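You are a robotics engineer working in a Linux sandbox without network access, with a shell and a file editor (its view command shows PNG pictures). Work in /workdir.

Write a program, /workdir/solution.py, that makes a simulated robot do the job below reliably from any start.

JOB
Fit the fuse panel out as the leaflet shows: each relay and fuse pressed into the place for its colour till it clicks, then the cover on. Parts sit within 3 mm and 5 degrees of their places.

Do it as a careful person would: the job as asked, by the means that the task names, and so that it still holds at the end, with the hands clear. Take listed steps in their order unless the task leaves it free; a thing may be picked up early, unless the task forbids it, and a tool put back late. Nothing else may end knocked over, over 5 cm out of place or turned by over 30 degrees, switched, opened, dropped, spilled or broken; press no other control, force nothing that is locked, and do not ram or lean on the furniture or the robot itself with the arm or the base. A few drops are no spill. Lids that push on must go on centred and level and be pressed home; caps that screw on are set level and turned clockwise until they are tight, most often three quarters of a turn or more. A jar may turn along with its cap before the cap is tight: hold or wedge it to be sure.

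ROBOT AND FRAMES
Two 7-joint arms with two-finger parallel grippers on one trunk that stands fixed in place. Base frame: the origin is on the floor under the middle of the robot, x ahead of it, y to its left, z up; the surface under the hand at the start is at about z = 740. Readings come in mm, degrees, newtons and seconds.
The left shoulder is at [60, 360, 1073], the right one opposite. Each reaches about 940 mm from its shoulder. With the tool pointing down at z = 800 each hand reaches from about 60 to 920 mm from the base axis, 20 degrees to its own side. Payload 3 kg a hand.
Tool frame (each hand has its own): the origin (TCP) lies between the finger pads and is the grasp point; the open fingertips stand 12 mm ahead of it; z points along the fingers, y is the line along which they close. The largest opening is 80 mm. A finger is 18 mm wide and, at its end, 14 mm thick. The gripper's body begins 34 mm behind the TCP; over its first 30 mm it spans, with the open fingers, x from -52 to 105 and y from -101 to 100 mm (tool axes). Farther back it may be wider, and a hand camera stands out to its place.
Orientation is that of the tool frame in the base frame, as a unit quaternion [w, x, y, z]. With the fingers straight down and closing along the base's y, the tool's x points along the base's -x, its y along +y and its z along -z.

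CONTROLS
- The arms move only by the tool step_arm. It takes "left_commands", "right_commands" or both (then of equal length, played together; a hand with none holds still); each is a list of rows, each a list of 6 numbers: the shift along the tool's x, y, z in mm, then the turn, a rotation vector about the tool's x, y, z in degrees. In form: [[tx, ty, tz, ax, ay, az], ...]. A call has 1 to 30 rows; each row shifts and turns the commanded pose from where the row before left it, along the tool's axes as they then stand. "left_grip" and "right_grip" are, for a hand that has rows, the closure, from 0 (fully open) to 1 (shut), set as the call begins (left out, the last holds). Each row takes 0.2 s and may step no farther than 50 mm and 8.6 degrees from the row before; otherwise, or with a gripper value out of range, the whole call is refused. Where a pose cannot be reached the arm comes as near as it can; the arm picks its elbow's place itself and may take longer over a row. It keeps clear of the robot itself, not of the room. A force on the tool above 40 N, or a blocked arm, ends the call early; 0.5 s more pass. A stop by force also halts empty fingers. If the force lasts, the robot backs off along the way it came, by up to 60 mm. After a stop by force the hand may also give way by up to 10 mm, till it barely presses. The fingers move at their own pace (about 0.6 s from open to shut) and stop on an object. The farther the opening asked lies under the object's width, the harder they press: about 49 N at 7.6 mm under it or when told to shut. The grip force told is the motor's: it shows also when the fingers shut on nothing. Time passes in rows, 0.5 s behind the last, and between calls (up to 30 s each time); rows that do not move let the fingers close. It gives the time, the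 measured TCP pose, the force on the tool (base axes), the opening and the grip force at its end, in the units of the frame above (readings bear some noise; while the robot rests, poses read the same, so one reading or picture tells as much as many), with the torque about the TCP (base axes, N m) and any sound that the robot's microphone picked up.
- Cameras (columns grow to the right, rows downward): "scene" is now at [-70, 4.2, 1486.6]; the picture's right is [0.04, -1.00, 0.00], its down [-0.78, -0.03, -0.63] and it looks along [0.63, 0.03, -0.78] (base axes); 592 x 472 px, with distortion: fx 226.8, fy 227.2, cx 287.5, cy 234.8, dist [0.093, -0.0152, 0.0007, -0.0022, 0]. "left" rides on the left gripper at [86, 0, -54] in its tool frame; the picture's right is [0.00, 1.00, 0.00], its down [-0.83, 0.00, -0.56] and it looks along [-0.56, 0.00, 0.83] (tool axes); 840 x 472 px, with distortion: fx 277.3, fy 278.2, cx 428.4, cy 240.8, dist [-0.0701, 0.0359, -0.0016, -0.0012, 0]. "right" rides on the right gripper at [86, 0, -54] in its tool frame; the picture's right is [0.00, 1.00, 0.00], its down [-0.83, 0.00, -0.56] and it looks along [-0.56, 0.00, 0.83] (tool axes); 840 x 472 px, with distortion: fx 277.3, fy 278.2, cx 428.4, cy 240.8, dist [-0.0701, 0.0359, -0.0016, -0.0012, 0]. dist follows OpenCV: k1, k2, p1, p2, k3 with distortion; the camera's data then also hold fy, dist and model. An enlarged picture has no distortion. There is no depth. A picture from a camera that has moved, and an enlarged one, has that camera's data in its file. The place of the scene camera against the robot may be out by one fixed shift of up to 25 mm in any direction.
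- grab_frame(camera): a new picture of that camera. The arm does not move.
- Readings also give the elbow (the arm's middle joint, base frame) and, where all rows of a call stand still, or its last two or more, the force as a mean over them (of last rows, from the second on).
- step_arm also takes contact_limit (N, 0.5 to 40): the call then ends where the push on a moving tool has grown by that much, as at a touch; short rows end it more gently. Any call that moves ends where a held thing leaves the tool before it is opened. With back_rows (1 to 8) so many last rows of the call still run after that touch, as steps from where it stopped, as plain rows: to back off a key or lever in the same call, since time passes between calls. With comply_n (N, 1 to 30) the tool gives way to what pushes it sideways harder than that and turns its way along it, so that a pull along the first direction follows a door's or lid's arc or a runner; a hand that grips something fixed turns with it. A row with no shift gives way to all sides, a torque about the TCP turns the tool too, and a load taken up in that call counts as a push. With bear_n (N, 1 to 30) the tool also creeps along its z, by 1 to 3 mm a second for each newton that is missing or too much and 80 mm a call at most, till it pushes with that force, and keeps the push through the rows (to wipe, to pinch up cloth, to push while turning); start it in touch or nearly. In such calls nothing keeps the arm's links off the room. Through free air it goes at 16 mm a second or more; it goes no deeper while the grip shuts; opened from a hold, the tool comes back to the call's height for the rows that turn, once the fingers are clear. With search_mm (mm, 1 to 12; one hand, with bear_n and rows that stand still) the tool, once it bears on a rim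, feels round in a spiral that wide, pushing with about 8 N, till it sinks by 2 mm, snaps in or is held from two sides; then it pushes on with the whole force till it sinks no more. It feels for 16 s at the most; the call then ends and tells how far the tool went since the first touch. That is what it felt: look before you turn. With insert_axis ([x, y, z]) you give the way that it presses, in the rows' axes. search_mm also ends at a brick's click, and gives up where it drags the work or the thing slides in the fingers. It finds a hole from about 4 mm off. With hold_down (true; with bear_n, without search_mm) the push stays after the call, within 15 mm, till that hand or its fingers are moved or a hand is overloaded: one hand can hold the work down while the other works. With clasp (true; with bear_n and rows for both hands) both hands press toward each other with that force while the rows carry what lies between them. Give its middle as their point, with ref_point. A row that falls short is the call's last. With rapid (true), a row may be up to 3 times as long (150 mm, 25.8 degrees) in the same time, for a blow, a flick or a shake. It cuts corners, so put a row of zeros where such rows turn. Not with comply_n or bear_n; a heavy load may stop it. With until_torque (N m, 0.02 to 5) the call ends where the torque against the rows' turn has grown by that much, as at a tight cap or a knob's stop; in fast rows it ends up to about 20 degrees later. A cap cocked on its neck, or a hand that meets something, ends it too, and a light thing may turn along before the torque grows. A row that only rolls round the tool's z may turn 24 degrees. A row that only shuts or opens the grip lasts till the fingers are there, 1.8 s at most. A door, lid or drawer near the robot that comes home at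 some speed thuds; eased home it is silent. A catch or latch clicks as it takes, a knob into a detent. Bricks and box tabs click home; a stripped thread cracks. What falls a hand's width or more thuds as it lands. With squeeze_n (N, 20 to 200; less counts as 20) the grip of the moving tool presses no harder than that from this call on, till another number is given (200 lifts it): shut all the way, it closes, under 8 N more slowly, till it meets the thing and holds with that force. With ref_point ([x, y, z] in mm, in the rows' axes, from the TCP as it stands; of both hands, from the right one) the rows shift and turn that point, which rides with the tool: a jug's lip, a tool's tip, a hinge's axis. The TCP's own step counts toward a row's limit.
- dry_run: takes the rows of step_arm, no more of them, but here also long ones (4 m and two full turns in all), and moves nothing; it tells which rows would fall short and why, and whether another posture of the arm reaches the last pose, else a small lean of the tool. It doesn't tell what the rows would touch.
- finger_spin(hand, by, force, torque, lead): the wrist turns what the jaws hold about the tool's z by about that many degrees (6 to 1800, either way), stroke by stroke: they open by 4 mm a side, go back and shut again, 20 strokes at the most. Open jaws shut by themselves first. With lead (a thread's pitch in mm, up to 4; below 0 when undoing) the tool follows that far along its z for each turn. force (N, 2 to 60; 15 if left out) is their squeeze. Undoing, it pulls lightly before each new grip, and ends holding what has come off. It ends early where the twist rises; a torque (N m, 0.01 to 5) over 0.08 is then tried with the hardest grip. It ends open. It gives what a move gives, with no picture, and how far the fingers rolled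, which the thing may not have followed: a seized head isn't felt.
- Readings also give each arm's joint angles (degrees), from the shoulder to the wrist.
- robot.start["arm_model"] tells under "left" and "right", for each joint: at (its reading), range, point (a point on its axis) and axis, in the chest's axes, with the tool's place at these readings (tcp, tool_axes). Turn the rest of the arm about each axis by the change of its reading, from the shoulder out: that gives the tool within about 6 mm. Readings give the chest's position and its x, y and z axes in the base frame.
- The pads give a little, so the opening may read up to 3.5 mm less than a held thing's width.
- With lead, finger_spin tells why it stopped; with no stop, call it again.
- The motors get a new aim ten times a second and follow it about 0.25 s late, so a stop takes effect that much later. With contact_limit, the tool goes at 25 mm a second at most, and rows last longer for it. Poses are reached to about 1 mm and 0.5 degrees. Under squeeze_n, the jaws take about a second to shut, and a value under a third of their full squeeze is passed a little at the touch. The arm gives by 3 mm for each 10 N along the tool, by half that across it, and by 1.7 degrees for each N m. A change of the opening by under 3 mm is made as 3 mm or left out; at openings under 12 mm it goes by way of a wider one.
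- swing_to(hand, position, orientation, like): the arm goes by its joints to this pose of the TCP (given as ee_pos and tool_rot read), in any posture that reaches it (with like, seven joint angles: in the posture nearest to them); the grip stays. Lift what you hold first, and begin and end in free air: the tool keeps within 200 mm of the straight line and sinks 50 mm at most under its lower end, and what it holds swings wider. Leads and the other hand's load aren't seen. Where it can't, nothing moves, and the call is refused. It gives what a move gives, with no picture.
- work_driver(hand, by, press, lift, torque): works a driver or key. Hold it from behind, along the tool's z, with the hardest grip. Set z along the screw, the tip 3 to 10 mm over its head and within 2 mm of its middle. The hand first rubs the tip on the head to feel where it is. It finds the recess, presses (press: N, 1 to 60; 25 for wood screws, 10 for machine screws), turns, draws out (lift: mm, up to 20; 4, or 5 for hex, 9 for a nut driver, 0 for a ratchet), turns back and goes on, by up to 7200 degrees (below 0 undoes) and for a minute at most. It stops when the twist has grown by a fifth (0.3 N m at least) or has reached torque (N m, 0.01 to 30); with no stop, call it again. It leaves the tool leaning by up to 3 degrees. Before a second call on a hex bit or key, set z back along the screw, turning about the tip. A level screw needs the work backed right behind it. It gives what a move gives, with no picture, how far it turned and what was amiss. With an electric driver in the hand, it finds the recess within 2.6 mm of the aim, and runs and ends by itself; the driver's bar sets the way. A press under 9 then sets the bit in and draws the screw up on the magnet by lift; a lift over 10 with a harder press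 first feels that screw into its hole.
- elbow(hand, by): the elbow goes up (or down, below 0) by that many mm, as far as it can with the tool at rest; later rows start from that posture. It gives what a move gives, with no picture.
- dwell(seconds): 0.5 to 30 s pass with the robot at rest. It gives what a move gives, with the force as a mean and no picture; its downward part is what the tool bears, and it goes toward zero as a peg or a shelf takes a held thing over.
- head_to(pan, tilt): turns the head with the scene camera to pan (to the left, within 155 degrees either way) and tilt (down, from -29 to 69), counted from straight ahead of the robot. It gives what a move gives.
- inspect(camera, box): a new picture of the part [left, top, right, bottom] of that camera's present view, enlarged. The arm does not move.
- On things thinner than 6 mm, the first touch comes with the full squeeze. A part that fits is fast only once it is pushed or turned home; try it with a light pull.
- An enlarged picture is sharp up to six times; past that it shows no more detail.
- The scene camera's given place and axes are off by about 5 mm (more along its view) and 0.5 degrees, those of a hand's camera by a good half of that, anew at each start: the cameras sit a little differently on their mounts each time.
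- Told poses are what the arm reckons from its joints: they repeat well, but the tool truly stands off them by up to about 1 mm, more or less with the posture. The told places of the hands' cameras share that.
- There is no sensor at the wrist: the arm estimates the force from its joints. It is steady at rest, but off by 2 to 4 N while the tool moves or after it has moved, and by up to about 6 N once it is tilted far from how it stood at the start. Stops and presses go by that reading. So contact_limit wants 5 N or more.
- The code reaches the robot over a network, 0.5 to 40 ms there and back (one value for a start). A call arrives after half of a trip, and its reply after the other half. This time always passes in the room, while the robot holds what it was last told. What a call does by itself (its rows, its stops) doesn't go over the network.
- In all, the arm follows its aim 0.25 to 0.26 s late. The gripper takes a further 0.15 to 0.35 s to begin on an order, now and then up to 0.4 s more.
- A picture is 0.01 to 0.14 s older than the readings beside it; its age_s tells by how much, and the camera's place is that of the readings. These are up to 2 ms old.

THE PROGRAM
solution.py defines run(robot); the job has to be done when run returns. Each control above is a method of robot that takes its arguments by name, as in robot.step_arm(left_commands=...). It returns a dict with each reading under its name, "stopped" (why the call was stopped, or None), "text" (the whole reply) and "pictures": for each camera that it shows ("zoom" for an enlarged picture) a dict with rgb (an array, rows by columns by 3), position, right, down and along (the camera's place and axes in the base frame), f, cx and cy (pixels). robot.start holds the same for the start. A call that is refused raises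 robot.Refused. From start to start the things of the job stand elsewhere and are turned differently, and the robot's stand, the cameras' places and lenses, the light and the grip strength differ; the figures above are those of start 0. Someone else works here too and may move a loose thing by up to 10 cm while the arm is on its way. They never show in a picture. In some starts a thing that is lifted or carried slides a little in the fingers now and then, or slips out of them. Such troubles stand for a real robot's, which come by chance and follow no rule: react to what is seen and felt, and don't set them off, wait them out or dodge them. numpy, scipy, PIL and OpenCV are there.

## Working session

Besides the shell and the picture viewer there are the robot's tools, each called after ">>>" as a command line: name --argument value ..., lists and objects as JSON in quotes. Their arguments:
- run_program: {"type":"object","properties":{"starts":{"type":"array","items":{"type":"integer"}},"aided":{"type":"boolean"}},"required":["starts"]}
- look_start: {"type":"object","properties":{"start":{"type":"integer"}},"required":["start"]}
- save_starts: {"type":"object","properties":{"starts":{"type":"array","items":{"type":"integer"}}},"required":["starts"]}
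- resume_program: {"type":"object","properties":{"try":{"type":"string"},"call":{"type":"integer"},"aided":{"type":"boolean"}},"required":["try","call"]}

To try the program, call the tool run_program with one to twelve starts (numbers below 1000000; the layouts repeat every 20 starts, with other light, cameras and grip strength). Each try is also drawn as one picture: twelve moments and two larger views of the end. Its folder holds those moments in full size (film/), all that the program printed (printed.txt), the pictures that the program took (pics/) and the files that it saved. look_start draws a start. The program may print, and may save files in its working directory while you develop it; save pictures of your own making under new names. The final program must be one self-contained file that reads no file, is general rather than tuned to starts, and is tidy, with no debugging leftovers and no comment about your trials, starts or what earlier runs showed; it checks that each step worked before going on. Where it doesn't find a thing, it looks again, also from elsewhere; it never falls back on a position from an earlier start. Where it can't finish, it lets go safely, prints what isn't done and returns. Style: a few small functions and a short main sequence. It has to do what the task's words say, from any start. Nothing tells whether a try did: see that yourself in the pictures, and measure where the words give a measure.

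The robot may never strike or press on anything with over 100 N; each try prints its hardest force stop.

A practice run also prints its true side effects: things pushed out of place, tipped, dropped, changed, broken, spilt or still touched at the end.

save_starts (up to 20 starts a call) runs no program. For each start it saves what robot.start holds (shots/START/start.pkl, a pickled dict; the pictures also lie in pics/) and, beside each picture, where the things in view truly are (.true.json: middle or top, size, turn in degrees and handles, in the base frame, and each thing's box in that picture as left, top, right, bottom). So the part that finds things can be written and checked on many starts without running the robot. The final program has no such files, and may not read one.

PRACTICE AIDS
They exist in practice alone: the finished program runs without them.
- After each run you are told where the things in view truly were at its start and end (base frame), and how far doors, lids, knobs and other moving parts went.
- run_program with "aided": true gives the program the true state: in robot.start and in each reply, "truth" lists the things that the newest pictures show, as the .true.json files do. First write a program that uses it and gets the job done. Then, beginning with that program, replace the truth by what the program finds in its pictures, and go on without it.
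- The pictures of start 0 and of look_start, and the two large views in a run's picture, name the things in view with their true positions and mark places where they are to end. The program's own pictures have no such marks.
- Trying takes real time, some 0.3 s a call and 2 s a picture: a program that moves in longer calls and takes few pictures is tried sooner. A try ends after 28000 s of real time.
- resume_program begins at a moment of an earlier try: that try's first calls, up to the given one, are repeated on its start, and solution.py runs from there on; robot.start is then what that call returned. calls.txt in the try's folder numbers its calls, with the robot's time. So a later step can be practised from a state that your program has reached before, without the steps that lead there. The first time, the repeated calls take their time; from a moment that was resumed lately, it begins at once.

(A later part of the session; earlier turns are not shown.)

```bash
cd /workdir && cat src/c_vision.py src/d_arm.py
```

```text
# ---------------------------------------------------------------- finding things in pictures

COLOURS = [*HUES, 'white']
WARM = [COLOURS.index('orange'), COLOURS.index('yellow')]
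FLAT, ON_SIDE, ON_HEAD, UPRIGHT = frame(Y, X), frame(Z, X), frame(X, Z), DOWN
PLAN_CORNER, PLAN_SIZE = np.array([0, -900]), (1300, 1800)


def toned(view, rgb=None):
    """The picture's colours, or samples of them, in units of the bench's grey; glare stays white."""
    return np.minimum((view.rgb if rgb is None else rgb) / view.grey, 255 / view.grey.max())


def lookalikes(colour):
    """The labels that a colour may get: glare makes orange look yellow."""
    return WARM if COLOURS.index(colour) in WARM else [COLOURS.index(colour)]


def colour_labels(rgb, white=1.08):
    """For each pixel its index in COLOURS, or -1."""
    hue, saturation, value = cv2.split(cv2.cvtColor(rgb.astype(np.float32), cv2.COLOR_RGB2HSV))
    nearest = np.argmin([np.abs(wrapped(hue - known)) for known in HUES.values()], axis=0)
    coloured = (saturation > 0.14) & (saturation * value > 0.19)
    return np.where(coloured, nearest, np.where(value > white, COLOURS.index('white'), -1))


def morph(mask, operation, width):
    disc = cv2.getStructuringElement(cv2.MORPH_ELLIPSE, (width, width))
    return cv2.morphologyEx(mask.astype(np.uint8), operation, disc)


def silhouette(view, bodies):
    mask = np.zeros(view.rgb.shape[:2], np.uint8)
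    for pose, boxes in bodies:
        for block in boxes:
            pixels = view.project(apply(pose, corners(block)))
            cv2.fillConvexPoly(mask, cv2.convexHull(pixels.round().astype(np.int32)), 1)
    return mask > 0


def footprints(views, masks, heights, width):
    """Outlines on the bench of the things, at least so wide, that fill the masks between two heights."""
    plan = np.zeros(PLAN_SIZE[::-1], np.uint8)
    for view, mask in zip(views, masks):
        pixels = np.float32([(0, 0), (1, 0), (1, 1), (0, 1)] * view.size)
        warps = [cv2.getPerspectiveTransform(pixels, np.float32(view.at_height(pixels, z)[:, :2] - PLAN_CORNER))
                 for z in heights]
        plan |= np.min([cv2.warpPerspective(mask.astype(np.uint8), warp, PLAN_SIZE) for warp in warps], axis=0)
    cv2.drawContours(plan, cv2.findContours(plan, cv2.RETR_EXTERNAL, cv2.CHAIN_APPROX_SIMPLE)[0], -1, 1, cv2.FILLED)
    found = cv2.findContours(morph(plan, cv2.MORPH_OPEN, width), cv2.RETR_EXTERNAL, cv2.CHAIN_APPROX_SIMPLE)[0]
    return [np.float32(outline[:, 0] + PLAN_CORNER) for outline in found]


def rectangle(outline, z):
    """Pose, length and width of the rectangle round an outline; x runs along its length."""
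    middle, sides, yaw = cv2.minAreaRect(outline)
    return shift(*middle, z) @ turn((yaw + 90 * (sides[1] > sides[0])) * Z), max(sides), min(sides)


def find_panel(view, table):
    dark = morph(toned(view).mean(2) < 0.6, cv2.MORPH_CLOSE, 5)
    fits = []
    for outline in footprints([view], [dark], (table, table + 22), 81):
        pose, length, width = rectangle(outline, table + PANEL_HEIGHT)
        if 190 < length < 260 and 95 < width < 150:
            guesses = [guess for yaw in (-90, 90) for guess in around(pose @ turn(yaw * Z), 5)]
            fits.append(fit([view], PANEL, guesses, [8, 8, 8, 0, 0, 3], [8, 6, 4, 3, 2, 2]))
    return best_of(fits, 0.55)


def find_leaflet(views, table):
    fits = []
    for outline in footprints(views, [toned(view).mean(2) > 1.15 for view in views], [table + LEAFLET_FOOT], 41):
        left, right = (np.r_[outline[np.argmin(outline @ (1, -0.6 * side))], table + LEAFLET_FOOT] for side in (1, -1))
        if 300 < norm(left - right) < 520:
            along = (left - right) / norm(left - right)
            middles = [(left + right) / 2, left - 200 * along, right + 200 * along]
            guesses = [guess for middle in middles
                       for guess in around(shift(middle) @ turn((heading(along) - 90) * Z) @ LEAFLET_LEAN, 10)]
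            fits.append(fit(views, LEAFLET, guesses, [15, 15, 1, 0, 0, 5], [16, 12, 8, 5, 3, 3]))
    return best_of(fits, 0.4)


def read_leaflet(view, leaflet):
    """The slots in working order, with the colours that the drawing from above gives them; None if unclear."""
    places = [(kind, socket) for kind in (RELAY, FUSE) for socket in kind.sockets]
    marks = DRAWING_MIDDLE + DRAWING_SCALE * np.array([socket for _, socket in places])
    patch = np.array([(x, y, 0) for x in (-4, -2, 0, 2, 4) for y in (-1, 0, 1)])
    paper = np.median(view.sample(view.project(apply(leaflet, DRAWING_MIDDLE - 40 * X + 5 * patch[None]))), axis=1)
    slips = [(x, y, 0) for x in range(-6, 7, 2) for y in range(-5, 6)]
    samples = [view.sample(view.project(apply(leaflet, marks[:, None] + patch + slip))) / paper for slip in slips]
    clearest = max(samples, key=lambda rgb: np.ptp(rgb, axis=2).mean())
    labels = colour_labels(1.5 * np.median(clearest, axis=1)[None], white=1.0)[0]
    if (labels < 0).any() or not view.shows(apply(leaflet, marks)).all():
        return None
    return [Slot(COLOURS[label], *place) for label, place in zip(labels, places)]


def find_strips(views, table):
    """The wooden strips, as bodies to keep clear of."""
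    wood = [np.isin(colour_labels(toned(view)), WARM) for view in views]
    found = [rectangle(outline, table + STRIP_HEIGHT / 2) for outline in footprints(views, wood, (table, table + 14), 43)]
    return [Body(pose, [box((length - 2, width - 1, STRIP_HEIGHT))]) for pose, length, width in found if width < 75]


def find_cover(views, table, others):
    dark = [(toned(view).mean(2) < 0.5) & ~silhouette(view, others) for view in views]
    fits = []
    for outline in footprints(views, dark, (table + COVER_HEIGHT - 6, table + COVER_HEIGHT + 6), 9):
        pose, length, width = rectangle(outline, table + COVER_HEIGHT)
        if 45 < length < 75 and width < 28:
            fits.append(fit(views, COVER, around(pose, 3), [4, 4, 1, 0, 0, 5], [6, 4, 3, 2, 2]))
    return best_of(fits, 0.33)


def resting(kind, face, place, floor, yaws):
    """Poses of a part that rests with this face on a floor."""
    depth = min(apply(face, corners(block))[:, 2].min() for block in kind.shape.boxes)
    return [shift(*place[:2], floor - depth) @ turn(yaw * Z) @ face for yaw in yaws]


def by_colour(found, view, colour, kind):
    """A fit of a part, marked down where its upper face lacks the colour."""
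    points = apply(found.pose, np.array(list(itertools.product((-0.42, -0.15, 0.15, 0.42), repeat=3))) * kind.size)
    upper = points[np.argsort(-points[:, 2])[:16]]
    share = np.isin(colour_labels(toned(view, view.sample(view.project(upper[None])))), lookalikes(colour)).mean()
    return Fit(found.pose, found.score * share, found.evidence * share)


def patches(mask, scale):
    """The middle pixels of those patches in a mask that are about as large as a part."""
    depth = cv2.distanceTransform(morph(mask, cv2.MORPH_CLOSE, 3), cv2.DIST_L2, 5)
    depth = cv2.GaussianBlur(depth, (0, 0), 2 * scale)
    while depth.max() > 3 * scale:
        _, deepest, _, pixel = cv2.minMaxLoc(depth)
        cv2.circle(depth, pixel, int(deepest + 12 * scale), 0, cv2.FILLED)
        if deepest < 20 * scale:
            yield pixel


def sightings(view, scene):
    """For each patch with the colour of a part: the colour, the kind and the patch's place.

    A white patch counts only beside brass pins, and a wood-coloured one only off the strips.
    """
    scale = view.f / (view.eye[2] - scene.table)
    labels = np.where(silhouette(view, view.screens), -1, colour_labels(toned(view)))
    warm = np.isin(labels, WARM)
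    brass = warm > morph(morph(warm, cv2.MORPH_OPEN, int(12 * scale)), cv2.MORPH_DILATE, int(6 * scale))
    from_brass = cv2.distanceTransform(1 - morph(brass, cv2.MORPH_OPEN, 2), cv2.DIST_L2, 5) / scale
    labels[warm & silhouette(view, scene.strips)] = -1
    for colour, kind in {slot.colour: slot.kind for slot in scene.slots}.items():
        for pixel in patches(labels == COLOURS.index(colour), scale):
            places = (view.at_height(pixel, z) for z in np.arange(scene.table + 80, scene.table, -2))
            place = next(at for at in places if at[2] < scene.floor_at(at) + 0.8 * kind.size[1])
            if scene.on_bench(place) and (colour != 'white' or from_brass[pixel[::-1]] < 30):
                yield colour, kind, place


def rough_fit(view, colour, kind, place, floor):
    """Fits a part to a patch of its colour, lying flat or else on any face."""
    fits = []
    for faces in ([FLAT], [ON_SIDE, ON_HEAD, UPRIGHT]):
        guesses = [pose for face in faces for pose in resting(kind, face, place, floor, range(0, 360, 20))]
        fits.append(by_colour(fit([view], kind.rough, guesses, [6, 6, 1.5, 4, 4, 15], [8, 6, 4, 3, 2, 2]),
                              view, colour, kind))
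        if fits[-1].score > 0.55:
            break
    return max(fits, key=lambda found: found.evidence)


def face_up(part):
    """A part is the same after half a turn about its pins: of both poses, the one with y upward."""
    return part if part.pose[2, 1] > 0 else part._replace(pose=part.pose @ turn(180 * Z))


def find_parts(views, scene):
    """The loose parts: for each colour the clearest finds, as many as there are slots left for them."""
    finds = []
    for view in views:
        for colour, kind, place in sightings(view, scene):
            known = any(score > 0.6 and norm(place_of(part.pose) - place) < 14 for part, score in finds)
            if not known and view.shows(place[None], 20)[0]:
                found = rough_fit(view, colour, kind, place, scene.floor_at(place))
                finds.append((face_up(Part(colour, kind, found.pose)), found.score))
    parts, wanted = [], [lookalikes(slot.colour) for slot in scene.open_slots()]
    for part, score in sorted(finds, key=lambda find: -find[1]):
        new = all(distance(part.pose, other.pose) > 17 for other in parts)
        if score > 0.25 and new and lookalikes(part.colour) in wanted:
            parts.append(part)
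            wanted.remove(lookalikes(part.colour))
    return parts


def close_fit(views, kind, guesses, freedom):
    """Fits a part's plain outline first, then its whole shape with the chamfers."""
    pose = fit(views, kind.rough, guesses, freedom, [7, 5, 4, 3, 2, 2, 1.5]).pose
    return fit(views, kind.shape, around(pose, 1.2, (X, Y, Z)), freedom, [2, 1.2, 0.8, 0.5, 0.5])


def fit_lying(view, part, floor):
    """The part's pose if a close view shows it lying flat about where it was seen, else None."""
    yaws = heading(part.pose[:, 2]) + np.arange(0, 360, 90)
    guesses = [guess for pose in resting(part.kind, FLAT, place_of(part.pose), floor, yaws) for guess in around(pose, 3)]
    found = close_fit([view], part.kind, guesses, [4, 4, 0.7, 0.7, 0.7, 8])
    return best_of([by_colour(found, view, part.colour, part.kind)], 0.66)


def fit_anyhow(views, part):
    """The part's pose, however it leans or stands, from close views; None if it is not there."""
    leans = [turn(16 * np.array([np.cos(way), np.sin(way), 0])) for way in np.arange(5) * 0.4 * np.pi]
    fits = []
    for face in (FLAT, ON_SIDE, ON_HEAD, UPRIGHT):
        guesses = [shift(place_of(part.pose) + 2 * Z) @ turn(yaw * Z) @ lean @ face
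                   for yaw in range(0, 360, 20) for lean in leans]
        found = close_fit(views, part.kind, guesses, [6, 6, 6, 15, 15, 15])
        fits.append(by_colour(found, views[0], part.colour, part.kind))
    return best_of(fits, 0.3)


def fit_held(views, kind, expected):
    """A held part's pose from views in the tool frame, or None. It may have slid or turned between the pads."""
    guesses = [shift(x, 0, z) @ turn(swing * Y) @ expected
               for x, z in itertools.product((-5, 0, 5), repeat=2) for swing in (-20, -10, 0, 10, 20)]
    return best_of([close_fit(views, kind, guesses, [4, 0.7, 4, 0.7, 6, 0.7])], 0.4)


def true_colour(view, part):
    """Tells a part's colour from its lookalikes, by the pixels of its case that are free of glare."""
    case = silhouette(view, [Body(part.pose, [box(part.kind.size - 1.5)])]) & ~silhouette(view, view.screens)
    labels = colour_labels(toned(view))[case & (view.rgb.max(2) < 248)]
    votes = {label: np.sum(labels == label) for label in lookalikes(part.colour)}
    return COLOURS[max(votes, key=votes.get)] if max(votes.values()) > 50 else part.colour


def calibrated_camera(picture, gap):
    """The camera's pose in the tool frame, from a picture of the fingers; None if they are unclear."""
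    pads = Shape(both_fingers(FINGER_EDGES, gap), [box((1, 1, 1), -100 * Z)], 1)
    guesses = [shift(step) for step in itertools.product((-4, 0, 4), repeat=3)]
    found = fit([View(picture, CAMERA)], pads, guesses, [5, 5, 5, 0.3, 0.3, 0.3], [5, 3, 2, 1, 0.6, 0.4])
    return inv(found.pose) @ CAMERA if found.score > 0.7 else None


class Scene:
    """What is known about the bench."""

    def __init__(self, panel):
        self.panel, self.table = panel, panel[2, 3] - PANEL_HEIGHT
        self.leaflet = self.cover = None
        self.slots, self.strips, self.loose, self.seated = [], [], [], {}

    def open_slots(self):
        return [slot for number, slot in enumerate(self.slots) if number not in self.seated]

    def seat(self, slot):
        """A slot's part as it sits when it is home."""
        middle = slot.socket + (slot.kind.size[2] / 2 - SOCKET_DEPTH) * Z
        return Part(slot.colour, slot.kind, self.panel @ shift(middle) @ DOWN)

    def on_bench(self, place):
        offset = (place - place_of(self.panel))[:2]
        return all(BENCH[0] < offset) and all(offset < BENCH[1])

    def floor_at(self, place):
        """The height of the bench, or of what stands on it, at a place."""
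        tops = [self.table]
        for pose, boxes in [Body(self.panel, PANEL.boxes), *self.strips]:
            local = apply(inv(pose), place)[:2]
            tops += [pose[2, 3] + high[2] for low, high in boxes if all(low[:2] < local) and all(local < high[:2])]
        return max(tops)

    def obstacles(self, but=None):
        """Everything that stands on the bench, but for one loose part or the cover."""
        bodies = [Body(self.panel, PANEL.boxes), *self.strips]
        bodies += [body_of(part) for part in [*self.loose, *self.seated.values()] if part is not but]
        return bodies + [Body(pose, shape.boxes) for pose, shape in ((self.leaflet, LEAFLET), (self.cover, COVER))
                         if pose is not None and pose is not but]


# ---------------------------------------------------------------- the arms

class Trouble(Exception):
    """A step did not work; looking again and trying anew may help."""


class Arm:
    """One arm with its gripper and camera. Both arms share the latest readings."""

    FLANGE, WRIST, STRETCH, ROLL_RANGE = 207, 88, 708, (-203, 113)

    def __init__(self, robot, readings, name):
        self.robot, self.readings, self.name = robot, readings, name
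        self.side = 1 if name == 'left' else -1
        self.shoulder = np.add(readings['chest position'], readings['arm_model'][name]['point'][0])
        self.park = shift(400, 470 * self.side, 1010) @ DOWN
        self.home_joints = readings[name + '_joint angles']
        self.aim, self.camera = self.pose, CAMERA
        self.other = None
        self.haven = None  # where the hand may set down what it holds

    @property
    def pose(self):
        rotation = Rotation.from_quat(np.roll(self.readings[self.name + '_tool_rot'], -1))
        return shift(self.readings[self.name + '_ee_pos']) @ turn(rotation.as_rotvec(degrees=True))

    @property
    def gap(self):
        return self.readings[self.name + '_finger_gap']

    @property
    def force(self):
        return np.array(self.readings[self.name + '_wrist_force'])

    @property
    def clicked(self):
        return 'snap' in self.readings['text'] or 'click' in self.readings['text']

    def wrist(self, pose):
        """For a tool pose, how far the wrist would be from the shoulder, and the last joint's angle."""
        x, z = pose[:3, 0], pose[:3, 2]
        flange = place_of(pose) - self.FLANGE * z - self.shoulder
        outward = flange - (flange @ z) * z
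        outward /= norm(outward)
        roll = self.side * np.degrees(np.arctan2(np.cross(outward, x) @ z, -outward @ x))
        return norm(flange - self.WRIST * outward), wrapped(roll + 45) - 45

    def reaches(self, pose):
        stretch, roll = self.wrist(pose)
        return 260 < stretch < self.STRETCH and self.ROLL_RANGE[0] < roll < self.ROLL_RANGE[1] \
            and self.side * pose[1, 3] > -220

    def between(self, start, goal, step):
        """Poses along a straight line, rolling the way round that the last joint allows."""
        axis = np.cross(start[:3, 2], goal[:3, 2])
        lean = axis / (norm(axis) + 1e-9) * np.degrees(np.arctan2(norm(axis), start[:3, 2] @ goal[:3, 2]))
        twist = rotation_of(inv(turn(lean) @ start) @ goal)[2]
        twist += 360 * round((self.side * (self.wrist(start)[1] - self.wrist(goal)[1]) - twist) / 360)
        count = int(max(distance(start, goal) / step, np.hypot(norm(lean), twist) / min(step / 5, 8))) + 1
        whole = np.r_[place_of(goal) - place_of(start), lean]
        return [nudge(start, whole * share) @ turn(twist * share * Z) for share in np.arange(1, count + 1) / count]

    def play(self, poses, step=45, opening=None, **options):
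        """Moves through the poses in straight lines. Returns why the move was stopped, or None."""
        path = [self.aim]
        for pose in poses:
            path += self.between(path[-1], pose, step)
        steps = [inv(a) @ b for a, b in zip(path, path[1:])]
        rows = [np.r_[place_of(each), rotation_of(each)].round(4).tolist() for each in steps]
        if opening is not None:
            options[self.name + '_grip'] = float(1 - opening / 80)
        for first in range(0, len(rows), 30):
            self.readings.update(self.robot.step_arm(**{self.name + '_commands': rows[first:first + 30]}, **options))
            if self.readings['stopped']:
                self.aim = self.pose
                return self.readings['stopped']
        self.aim = path[-1]
        return None

    def move(self, *poses, **options):
        """A move through free air, which has to arrive."""
        for route in (poses, poses[-1:], poses[-1:]):
            if self.play(route, **options):
                raise Trouble(f"the {self.name} arm was stopped: {self.readings['stopped']}")
            if distance(self.pose, self.aim) < 1.6 and angle(self.pose, self.aim) < 1:
                return
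            self.aim = self.pose
        if distance(self.pose, poses[-1]) > 4 or angle(self.pose, poses[-1]) > 3:
            raise Trouble(f'the {self.name} arm fell short of its aim')

    def grip(self, opening):
        self.play([self.aim], opening=opening)

    def holds(self, width):
        return width - 3.6 < self.gap < width + 1.5

    @property
    def parked(self):
        return distance(self.pose, self.park) < 5

    def rest(self):
        """Parks the hand at its own side, and brings the elbow back up if it has wandered."""
        self.move(self.park)
        if max(abs(self.readings[self.name + '_joint angles'][joint]) for joint in (2, 4)) > 25:
            self.readings.update(self.robot.swing_to(hand=self.name, position=place_of(self.park).tolist(),
                                                     orientation=[0, 0, 1, 0], like=self.home_joints))

    def picture(self, target, radius):
        """An enlarged picture of what lies within a radius of a point."""
        local = apply(inv(self.pose @ self.camera), target)
        half = np.clip(LENS_F * radius / local[2], 40, 230) * PICTURE_SIZE / PICTURE_SIZE[1]
        middle = np.clip(LENS_CENTRE + LENS_F * local[:2] / local[2], half, PICTURE_SIZE - half)
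        window = np.r_[middle - half, middle + half].astype(int).tolist()
        return self.robot.inspect(camera=self.name, box=window)['pictures']['zoom']

    def view(self, target, radius, screens=()):
        return View(self.picture(target, radius), self.pose @ self.camera, [fingers(self.pose, self.gap), *screens])

    def own_view(self, target, radius):
        """A view in the tool frame, of a point given in it."""
        return View(self.picture(apply(self.pose, target), radius), self.camera, [fingers(np.eye(4), self.gap + 1)])

    def view_from(self, target, height, radius, back=0, screens=()):
        """Takes the camera to a height over the target, as far back from it as need be, and looks."""
        for setback in range(back, back + 400, 20):
            tool = DOWN @ turn((22 - np.degrees(np.arctan2(setback, height))) * Y)
            tool = shift(target + height * Z - setback * X - apply(tool, place_of(CAMERA))) @ tool
            if self.wrist(tool)[0] < self.STRETCH - 30:
                break
        self.move(tool, opening=80)
        return self.view(target, radius, screens)

    def calibrate(self):
        """Finds where the camera sits on its mount, from its view of the fingers."""
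        for opening in (30, 42, 22, 36):
            self.grip(opening)
            camera = calibrated_camera(self.picture(place_of(self.pose), 26), self.gap)
            if camera is not None:
                self.camera = camera
                return
```

```bash
cd /workdir && cat src/e_plan.py src/f_job.py
```

```text
# ---------------------------------------------------------------- choosing grasps

FINGERTIP = 12.5
Grasp = namedtuple('Grasp', 'cost arm pose width opening')


def giving_grip(kind):
    """In a part's frame, the tool pose that holds it across its width and leaves its head free."""
    return shift(0, 10 if kind is FUSE else 8.5, 7.5) @ frame(Z, -Y)


def fitting_grip():
    """In a part's frame, the tool pose that holds it by its head, in line with its pins."""
    return shift(-FINGERTIP * Z)


def lowest(body):
    return min(apply(body.pose, corners(block))[:, 2].min() for block in body.boxes)


def pinches(pose, extent, top, depths):
    """Tool poses that close along a level axis of a thing from above: (cost, axis, pose, width) for each.

    extent is the thing's bounding box, and depths tell how far under the top the fingertips may go.
    """
    for axis in np.flatnonzero(np.abs(pose[2, :3]) < 0.55):
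        closing = pose[:3, axis]
        down = closing[2] * closing - Z
        down /= norm(down)
        middle = apply(pose, extent.mean(0) * np.eye(3)[axis])
        for side, lean, depth, aside in itertools.product((1, -1), range(-44, 45, 11), depths, (0, -6, 6)):
            upright = shift(middle + (top - middle[2]) / down[2] * down) @ frame(np.cross(side * closing, down), down)
            overhang = FINGERTIP * np.cos(np.radians(lean)) + 9.5 * abs(np.sin(np.radians(lean)))
            tool = upright @ shift(aside, 0, depth - overhang) @ turn(lean * Y)
            yield abs(lean) / 5 + abs(aside) / 2 + (depths[0] - depth), axis, tool, np.ptp(extent[:, axis])


def strain(arm, pose):
    """A cost for stretching far or reaching across."""
    return max(arm.wrist(pose)[0] - 670, 0) / 6 + max(-arm.side * pose[1, 3], 0) / 40


def rated(arm, pose, width, cost, obstacles, table):
    """The grasp with the opening that suits the room round it, or None if it can't be made."""
    if not arm.reaches(pose) or lowest(hand(pose, width)) < table + 0.5:
        return None
    room, opening = max((min(clearance(hand(pose, width + 2 * play), obstacles), play - 1), width + 2 * play)
                        for play in (6, 4, 2.5))
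    return Grasp(cost + strain(arm, pose) + 1.5 * (5 - room) ** 2, arm, pose, width, opening) if room > -0.5 else None


def near(pose, bodies):
    return [body for body in bodies if clearance(Body(shift(place_of(pose)), [box((330, 330, 600))]), [body]) < 0]


def by_cost(grasps):
    return sorted(filter(None, grasps), key=lambda grasp: grasp.cost)


def giving_grasps(givers, part, obstacles, table):
    """Grasps from which the part can go straight to the other hand."""
    poses = [part.pose @ shift(0, lift, along) @ giving_grip(part.kind) for lift, along in ((0, 0), (2, 0), (0, -3))]
    return by_cost(rated(arm, pose, part.kind.size[0], 3 * rank, obstacles, table)
                   for arm in givers for rank, pose in enumerate(poses) if pose[2, 2] < -0.85)


def moving_grasps(arms, part, obstacles, table):
    """Grasps that serve to lay the part down elsewhere."""
    kind, case = part.kind, apply(part.pose, corners(box(part.kind.size)))
    extent = box(kind.size) + np.outer([0, 1], (kind.tip - kind.size[2] / 2) * Z)
    upright = np.argmax(np.abs(part.pose[2, :3]))
    depth = min(kind.size[upright] - 2, 17)
    top = part.pose[2, 3] + kind.size[upright] / 2
    return by_cost(rated(arm, tool, width, cost + 8 * (axis == 2), obstacles, table)
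                   for cost, axis, tool, width in pinches(part.pose, extent, top, (depth, depth - 2.5))
                   for arm in arms if laid_flat(kind, inv(tool) @ part.pose, width) is not None)


def laid_flat(kind, held, width):
    """The tool pose that lays a held part on a floor through the origin, as flat as the hand allows; or None."""
    face = FLAT if held[2, 1] < 0 else FLAT @ turn(180 * Z)
    for lean in (0, 15, -15, 30, -30):
        tool = face @ inv(held) @ shift(place_of(held)) @ turn(lean * Y) @ shift(-place_of(held))
        part_low, hand_low = lowest(Body(tool @ held, kind.shape.boxes)), lowest(hand(tool, width + 8))
        if hand_low > part_low - 2.5:
            return shift((1.5 - min(part_low, hand_low)) * Z) @ tool
    return None


def free_spots(arm, scene, obstacles):
    """Clear places on the bench before the panel, the handiest first."""
    spots = [np.array([x, y, scene.table]) for x in np.arange(scene.panel[0, 3] - 130, 300, -35)
             for y in range(-420, 421, 35)]
    spots.sort(key=lambda spot: norm(spot[:2] - (450, 130 * arm.side)))
    return (spot for spot in spots if scene.on_bench(spot - 40 * X)
            and clearance(Body(shift(spot), [box((90, 90, 200))]), obstacles) > 0)


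def laying_pose(arm, givers, kind, held, width, scene, obstacles):
    """The tool pose at which to let go of a held part, so that one of the givers can take it up."""
    tool = laid_flat(kind, held, width)
    for spot, yaw in itertools.product(free_spots(arm, scene, obstacles), (180, 150, 210, 120, 240, 90, 270, 60, 300, 0)):
        pose, lying = (shift(spot) @ turn(yaw * Z) @ each for each in (tool, shift(kind.size[1] / 2 * Z) @ FLAT))
        grasps = giving_grasps(givers, Part(None, kind, lying), obstacles, scene.table)
        if grasps and arm.reaches(pose) and clearance(hand(pose, width + 12), obstacles) > 6:
            return pose, lying
    raise Trouble('there is no room to lay a part down')


def cover_grasp(arms, scene):
    """The best grasp on the cover's handle, and the cover's seat for the way round that suits it."""
    obstacles, options = [*scene.obstacles(but=scene.cover), Body(scene.cover, [LID])], []
    for cost, axis, tool, width in pinches(scene.cover, HANDLE, scene.cover[2, 3] + HANDLE[1, 2], (15.5,)):
        for arm, yaw in itertools.product(arms, (90, -90)):
            seat = scene.panel @ shift((COVER_HEIGHT - LEDGE_DEPTH) * Z) @ turn(yaw * Z)
            last = seat @ inv(scene.cover) @ tool
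            if arm.reaches(last) and clearance(hand(last, width), [Body(scene.leaflet, LEAFLET.boxes)]) > 5:
                extra = 6 * (axis == 0) + strain(arm, last) + abs(arm.wrist(last)[1] - arm.wrist(tool)[1]) / 90
                options.append((rated(arm, tool, width + 1, cost + extra, obstacles, scene.table), seat))
    options = [option for option in options if option[0]]
    if not options:
        raise Trouble('no grasp fits the cover')
    return min(options, key=lambda option: option[0].cost)


def choose_grasp(arms, givers, part, scene):
    """The best grasp for a loose part, and whether it can be passed on from there."""
    obstacles = near(part.pose, scene.obstacles(but=part))
    direct = giving_grasps(givers, part, obstacles, scene.table)
    if direct and direct[0].cost < 15:
        return direct[0], True
    moving = moving_grasps(arms, part, obstacles, scene.table)
    if direct and (not moving or direct[0].cost < moving[0].cost + 10):
        return direct[0], True
    if not moving:
        raise Trouble(f'no grasp fits the {part.colour} {part.kind.name}')
    return moving[0], False


# ---------------------------------------------------------------- looking round

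def locate_panel(arms):
    """Finds the panel from afar and then measures it from close by."""
    for x, y in ((650, 50), (650, -50), (500, 250), (500, -250), (800, 200), (800, -200)):
        arm = arms[y < 0]
        panel = find_panel(arm.view_from(np.array([x, y, 740]), 400, 210), 740)
        if panel is not None:
            view = arm.view_from(place_of(panel), 210, 75)
            panel = best_of([fit([view], PANEL, around(panel, 3), [5, 5, 8, 0, 0, 2], [5, 3, 2, 1, 1, 0.7])], 0.7)
        arm.rest()
        if panel is not None:
            return panel
    raise Trouble('the panel was not found')


def survey(arms, scene, attempt=0):
    """Looks over the whole bench, from other places at each attempt, and notes where things are."""
    views, (back, aside) = [], ((0, 0), (120, -70), (50, 60), (180, -120))[attempt % 4]
    seated = [body_of(part) for part in scene.seated.values()]
    for arm in arms:
        for ahead in (-180, 130):
            target = np.array([scene.panel[0, 3] + ahead, scene.panel[1, 3] + arm.side * (260 + aside), scene.table])
            views.append(arm.view_from(target, 400, 205, back if ahead > 0 else back // 3, seated))
        arm.rest()
    leaflet = find_leaflet(views, scene.table)
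    scene.leaflet = scene.leaflet if leaflet is None else leaflet
    if scene.leaflet is None:
        raise Trouble('the leaflet was not found')
    for view in views:
        view.screens.append(Body(scene.leaflet, LEAFLET.boxes))
    scene.slots = scene.slots or read_slots(arms, scene, attempt)
    scene.strips = find_strips(views, scene.table)
    scene.cover, scene.loose = None, []
    scene.cover = find_cover(views, scene.table, scene.obstacles())
    scene.loose = find_parts(views, scene)


def read_slots(arms, scene, attempt):
    drawing = apply(scene.leaflet, DRAWING_MIDDLE)
    arm = arms[int(drawing[1] < 0)]
    slots = read_leaflet(arm.view_from(drawing, 230 + 25 * (attempt % 4), 65, back=200), scene.leaflet)
    arm.rest()
    if slots is None:
        raise Trouble('the leaflet could not be read')
    return slots


# ---------------------------------------------------------------- handling the parts

def route(scene, start, goal=None):
    """The poses on a way over the bench: up, back from the leaflet, across, forward and down."""
    def way_out(pose):
        raised = shift(max(scene.table + 150 - pose[2, 3], 0) * Z) @ pose
        return [raised, shift(min(scene.panel[0, 3] - pose[0, 3], 0) * X) @ raised]

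    poses = [start] + way_out(start) + ([] if goal is None else way_out(goal)[::-1] + [goal])
    return [pose for before, pose in zip(poses, poses[1:]) if not np.allclose(before, pose)] or poses[-1:]


def travel(arm, scene, goal, **options):
    arm.move(*route(scene, arm.aim, goal), **options)


def withdraw(arm, scene):
    if arm.aim[2, 3] < scene.table + 150 or arm.aim[0, 3] > scene.panel[0, 3]:
        arm.move(*route(scene, arm.aim))
    arm.rest()


def look_closely(arm, scene, part):
    """Measures a loose part from where the hand hovers, and from one side too unless it lies flat."""
    views = [arm.view(place_of(part.pose), 42)]
    pose = fit_lying(views[0], part, scene.floor_at(place_of(part.pose)))
    if pose is None:
        aside = arm.aim[:3, 1] * (-1 if arm.aim[0, 1] > 0 else 1)
        arm.move(shift(60 * aside + 20 * Z) @ arm.aim)
        views.append(arm.view(place_of(part.pose), 42))
        pose = fit_anyhow(views, part)
    if pose is None:
        raise Trouble(f'the {part.colour} {part.kind.name} is not where it was')
    seen = face_up(part._replace(pose=pose))
    seen = seen._replace(colour=true_colour(views[0], seen))
    scene.loose = [other for other in scene.loose if other is not part] + [seen]
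    return seen


def take(grasp, step=20):
    """Goes down to a grasp, closes the fingers and checks that they hold the right width."""
    arm = grasp.arm
    arm.move(grasp.pose @ shift(-22 * Z), opening=grasp.opening, step=step)
    if arm.play([grasp.pose], step=5, contact_limit=12) and distance(arm.pose, grasp.pose) > 2.5:
        raise Trouble('the fingers met something on the way down')
    arm.grip(0)
    if not arm.holds(grasp.width):
        raise Trouble(f'the fingers closed on {arm.gap} mm instead of {grasp.width:.0f} mm')
    arm.haven = grasp.pose


def release(arm, play=12):
    """Opens the fingers and draws them back."""
    arm.grip(min(arm.gap + 1 + play, 80))
    arm.haven = None
    arm.move(arm.aim @ shift(-50 * Z))


def lay_down(arm, pose, scene):
    travel(arm, scene, shift(15 * Z) @ pose, step=35)
    arm.play([pose], step=4, contact_limit=8)
    release(arm)


def pick_up(arms, givers, scene, colour):
    """Takes up a part of this colour, ready to pass on; one that lies badly is first laid somewhere better.

    Returns the arm and the part's pose in its tool frame.
    """
    checked = None
    for _ in range(10):
        alike = [part for part in scene.loose if lookalikes(part.colour) == lookalikes(colour)]
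        if not alike:
            break
        part = next((part for part in [checked, *alike] if part and part.colour == colour), alike[0])
        grasp, ready = choose_grasp(arms, givers, part, scene)
        arm, hover = grasp.arm, grasp.pose @ shift(-75 * Z)
        if not arm.other.parked:
            withdraw(arm.other, scene)
        if distance(arm.aim, hover) > 15 or angle(arm.aim, hover) > 15:
            travel(arm, scene, hover, opening=grasp.opening)
            checked = None
        if part is not checked:
            checked = look_closely(arm, scene, part)
            continue
        if part.colour != colour:
            break
        held, obstacles = inv(grasp.pose) @ part.pose, scene.obstacles(but=part)
        target = None if ready else laying_pose(arm, givers, part.kind, held, grasp.width, scene, obstacles)
        take(grasp)
        scene.loose = [other for other in scene.loose if other is not part]
        arm.move(arm.aim @ shift(-30 * Z), step=15)
        if ready:
            return arm, held
        lay_down(arm, target[0], scene)
        checked = None
        scene.loose.insert(0, part._replace(pose=target[1]))
    raise Trouble(f'no {colour} part could be taken up')


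def held_pose(views, kind, expected):
    held = fit_held(views, kind, expected)
    if held is None:
        raise Trouble(f'the {kind.name} is not in the fingers as it should be')
    return held


def hand_over(giver, held, kind, scene):
    """Passes the held part to the other hand, which takes it by its head."""
    taker, way_round = giver.other, turn(90 * (1 - giver.side) * Z)
    meeting = shift(430, 0, scene.table + 150) @ turn(45 * giver.side * X) @ DOWN
    travel(giver, scene, meeting @ way_round @ inv(held), step=35)
    held = held_pose([giver.own_view(place_of(held), 28)], kind, held)
    opening = kind.size[1] + (13 if kind is FUSE else 9)
    poses = [giver.pose @ held @ way_round @ fitting_grip() @ shift(-short * Z) for short in (0, 1.5, 3, 4.5)]
    pose = next((pose for pose in poses if clearance(hand(pose, opening), [hand(giver.pose, giver.gap)]) > 1), None)
    if pose is None:
        raise Trouble(f'the {kind.name} has slid too far to be passed on')
    taker.move(pose @ shift(-70 * Z), opening=opening)
    take(Grasp(0, taker, pose, kind.size[1], opening))
    spot = next(free_spots(taker, scene, scene.obstacles()), place_of(giver.haven))
    taker.haven = shift(spot + kind.tip * Z) @ DOWN @ fitting_grip()
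    release(giver, 14)
    giver.rest()


# ---------------------------------------------------------------- pressing things home

STIFFNESS, PUSH, SIDE_PUSH = 2.3, 36, 10
WIGGLES = [side * axis for axis in (X, Y, X) for side in (1, -1) for _ in range(3)]


def line_up(arm, goal, height):
    """Brings the tool down to a height over the goal in small steps, each making up for the last one's miss."""
    for above in (height + 5, height + 2.5, height):
        arm.play([arm.aim @ inv(arm.pose) @ shift(above * Z) @ goal])


def press_home(arm, foot, seat, mouth):
    """Pushes the held thing down until it clicks, and tells whether it did.

    Its foot, a point in the tool frame, is steered toward the seat, and wiggled once it sinks no more. Where it
    bears hard while still more than mouth over the seat, it has missed the opening.
    """
    rest, wiggles, heights = arm.force, iter(WIGGLES), []
    while len(heights) < 50:
        force, miss = arm.force - rest, seat - apply(arm.pose, foot)
        lag, push = place_of(arm.aim) - place_of(arm.pose), max(force[2], 0)
        heights.append(-miss[2])
        stuck = push > PUSH - 7 and np.ptp(heights[-3:]) < 0.3
        wiggle = next(wiggles, None) if stuck else 0
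        print('   p', (-miss).round(2), force.round(1), lag.round(1), wiggle, file=_LOG)
        if wiggle is None or heights[-1] < -2.5 or (push > 20 and heights[-1] > mouth):
            return False
        sink, load = np.clip((PUSH - norm(arm.force)) / STIFFNESS, -1, 2.5), min(push / 12, 1)
        wanted = np.clip((miss + wiggle) * push / 2, -SIDE_PUSH, SIDE_PUSH)
        skew = (lag + force / STIFFNESS) / (abs(lag[2]) + 3)
        aside = (1 - load) * miss + load * ((wanted + force) / STIFFNESS + skew * sink)
        arm.play([shift(*aside[:2], -sink) @ arm.aim])
        if arm.clicked:
            print('   CLICK', (apply(arm.pose, foot) - seat).round(2), (arm.force - rest).round(1), len(heights), file=_LOG)
            return True
    return False


def ease_off(arm):
    """Takes the load off the arm, so that the hand stays put when its fingers open."""
    arm.play([arm.pose])


def sight_panel(arm, views, screens, scene):
    """The panel's pose as views in the tool frame show it."""
    for view in views:
        view.screens += screens
    guesses = [inv(arm.pose) @ guess for guess in around(scene.panel, 2)]
    found = best_of([fit(views, PANEL, guesses, [3, 3, 3, 0.3, 0.3, 0.7], [4, 3, 2, 1, 0.7, 0.5])], 0.5)
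    return scene.panel if found is None else arm.pose @ found


def insert(arm, slot, scene):
    """Sights the held part onto its socket and presses it in."""
    kind, held, seated = slot.kind, inv(fitting_grip()), [body_of(part) for part in scene.seated.values()]
    pins = kind.tip - kind.size[2] / 2
    for attempt in range(3):
        hover = shift((pins + SOCKET_DEPTH + 5) * Z) @ scene.seat(slot).pose @ inv(held)
        if attempt == 0:
            travel(arm, scene, hover, step=35)
        else:
            arm.move(hover, step=8)
        views = [arm.own_view(place_of(held), 25), arm.own_view(apply(held, 8 * Z), 45)]
        held = held_pose(views, kind, held)
        screens = [Body(held, kind.shape.boxes), *(Body(inv(arm.pose) @ pose, boxes) for pose, boxes in seated)]
        seat = sight_panel(arm, views, screens, scene) @ inv(scene.panel) @ scene.seat(slot).pose
        goal, foot = seat @ inv(held), kind.size[2] / 2 * Z
        print('   held', place_of(held), rotation_of(held), 'seat', place_of(seat) - place_of(scene.seat(slot).pose), file=_LOG)
        if clearance(hand(goal, kind.size[1]), scene.obstacles()) < 0:
            raise Trouble(f'the {kind.name} has slid too far to be pressed in')
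        line_up(arm, goal, pins + 0.5)
        if press_home(arm, apply(held, foot), apply(seat, foot), SOCKET_DEPTH + 2.5):
            ease_off(arm)
            release(arm, 5)
            return
    raise Trouble(f'the {slot.colour} {kind.name} did not click home')


def fit_part(arms, slot, scene):
    givers = [arm for arm in arms if arm.other.reaches(scene.seat(slot).pose @ fitting_grip())]
    giver, held = pick_up(arms, givers, scene, slot.colour)
    hand_over(giver, held, slot.kind, scene)
    insert(giver.other, slot, scene)


def take_cover(arms, scene):
    """Takes the cover by its handle. Returns the arm, the cover's pose in its tool frame, and the cover's seat."""
    for _ in range(2):
        grasp, seat = cover_grasp(arms, scene)
        travel(grasp.arm, scene, grasp.pose @ shift(-90 * Z), opening=60)
        view = grasp.arm.view(place_of(scene.cover), 110)
        cover = best_of([fit([view], COVER, around(scene.cover, 4), [4, 4, 0.5, 0, 0, 3], [5, 3, 2, 1.5, 1, 1])], 0.35)
        if cover is None:
            raise Trouble('the cover is not where it was')
        grasp, scene.cover = grasp._replace(pose=cover @ inv(scene.cover) @ grasp.pose), cover
        break
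    take(grasp)
    return grasp.arm, inv(grasp.arm.pose) @ cover, seat


def fit_cover(arms, scene):
    arm, held, seat = take_cover(arms, scene)
    scene.cover = None
    arm.move(shift(70 * Z) @ arm.aim, step=12)
    travel(arm, scene, shift(50 * Z) @ seat @ inv(held), step=25)
    arm.own_view(place_of(held), 110)
    arm.move(shift(16 * Z) @ seat @ inv(held), step=8)
    arm.own_view(place_of(held), 110)
    arm.own_view(place_of(held), 35)
    goal, foot = seat @ inv(held), -COVER_HEIGHT * Z
    line_up(arm, goal, 9)
    print(press_home(arm, apply(held, foot), apply(seat, foot), 10))
    ease_off(arm)
    release(arm)
    arm.view_from(place_of(scene.panel), 230, 90)


# ---------------------------------------------------------------- the job

def get_ready(robot):
    readings = dict(robot.start)
    arms = [Arm(robot, readings, name) for name in ('left', 'right')]
    arms[0].other, arms[1].other = arms[::-1]
    for arm in arms:
        arm.rest()
        arm.calibrate()
    return arms


def run(robot):
    arms = get_ready(robot)
    scene = Scene(locate_panel(arms))
    survey(arms, scene)
    for number, slot in enumerate(scene.slots):
        fit_part(arms, slot, scene)
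        scene.seated[number] = scene.seat(slot)
        for arm in arms:
            withdraw(arm, scene)
    fit_cover(arms, scene)
```

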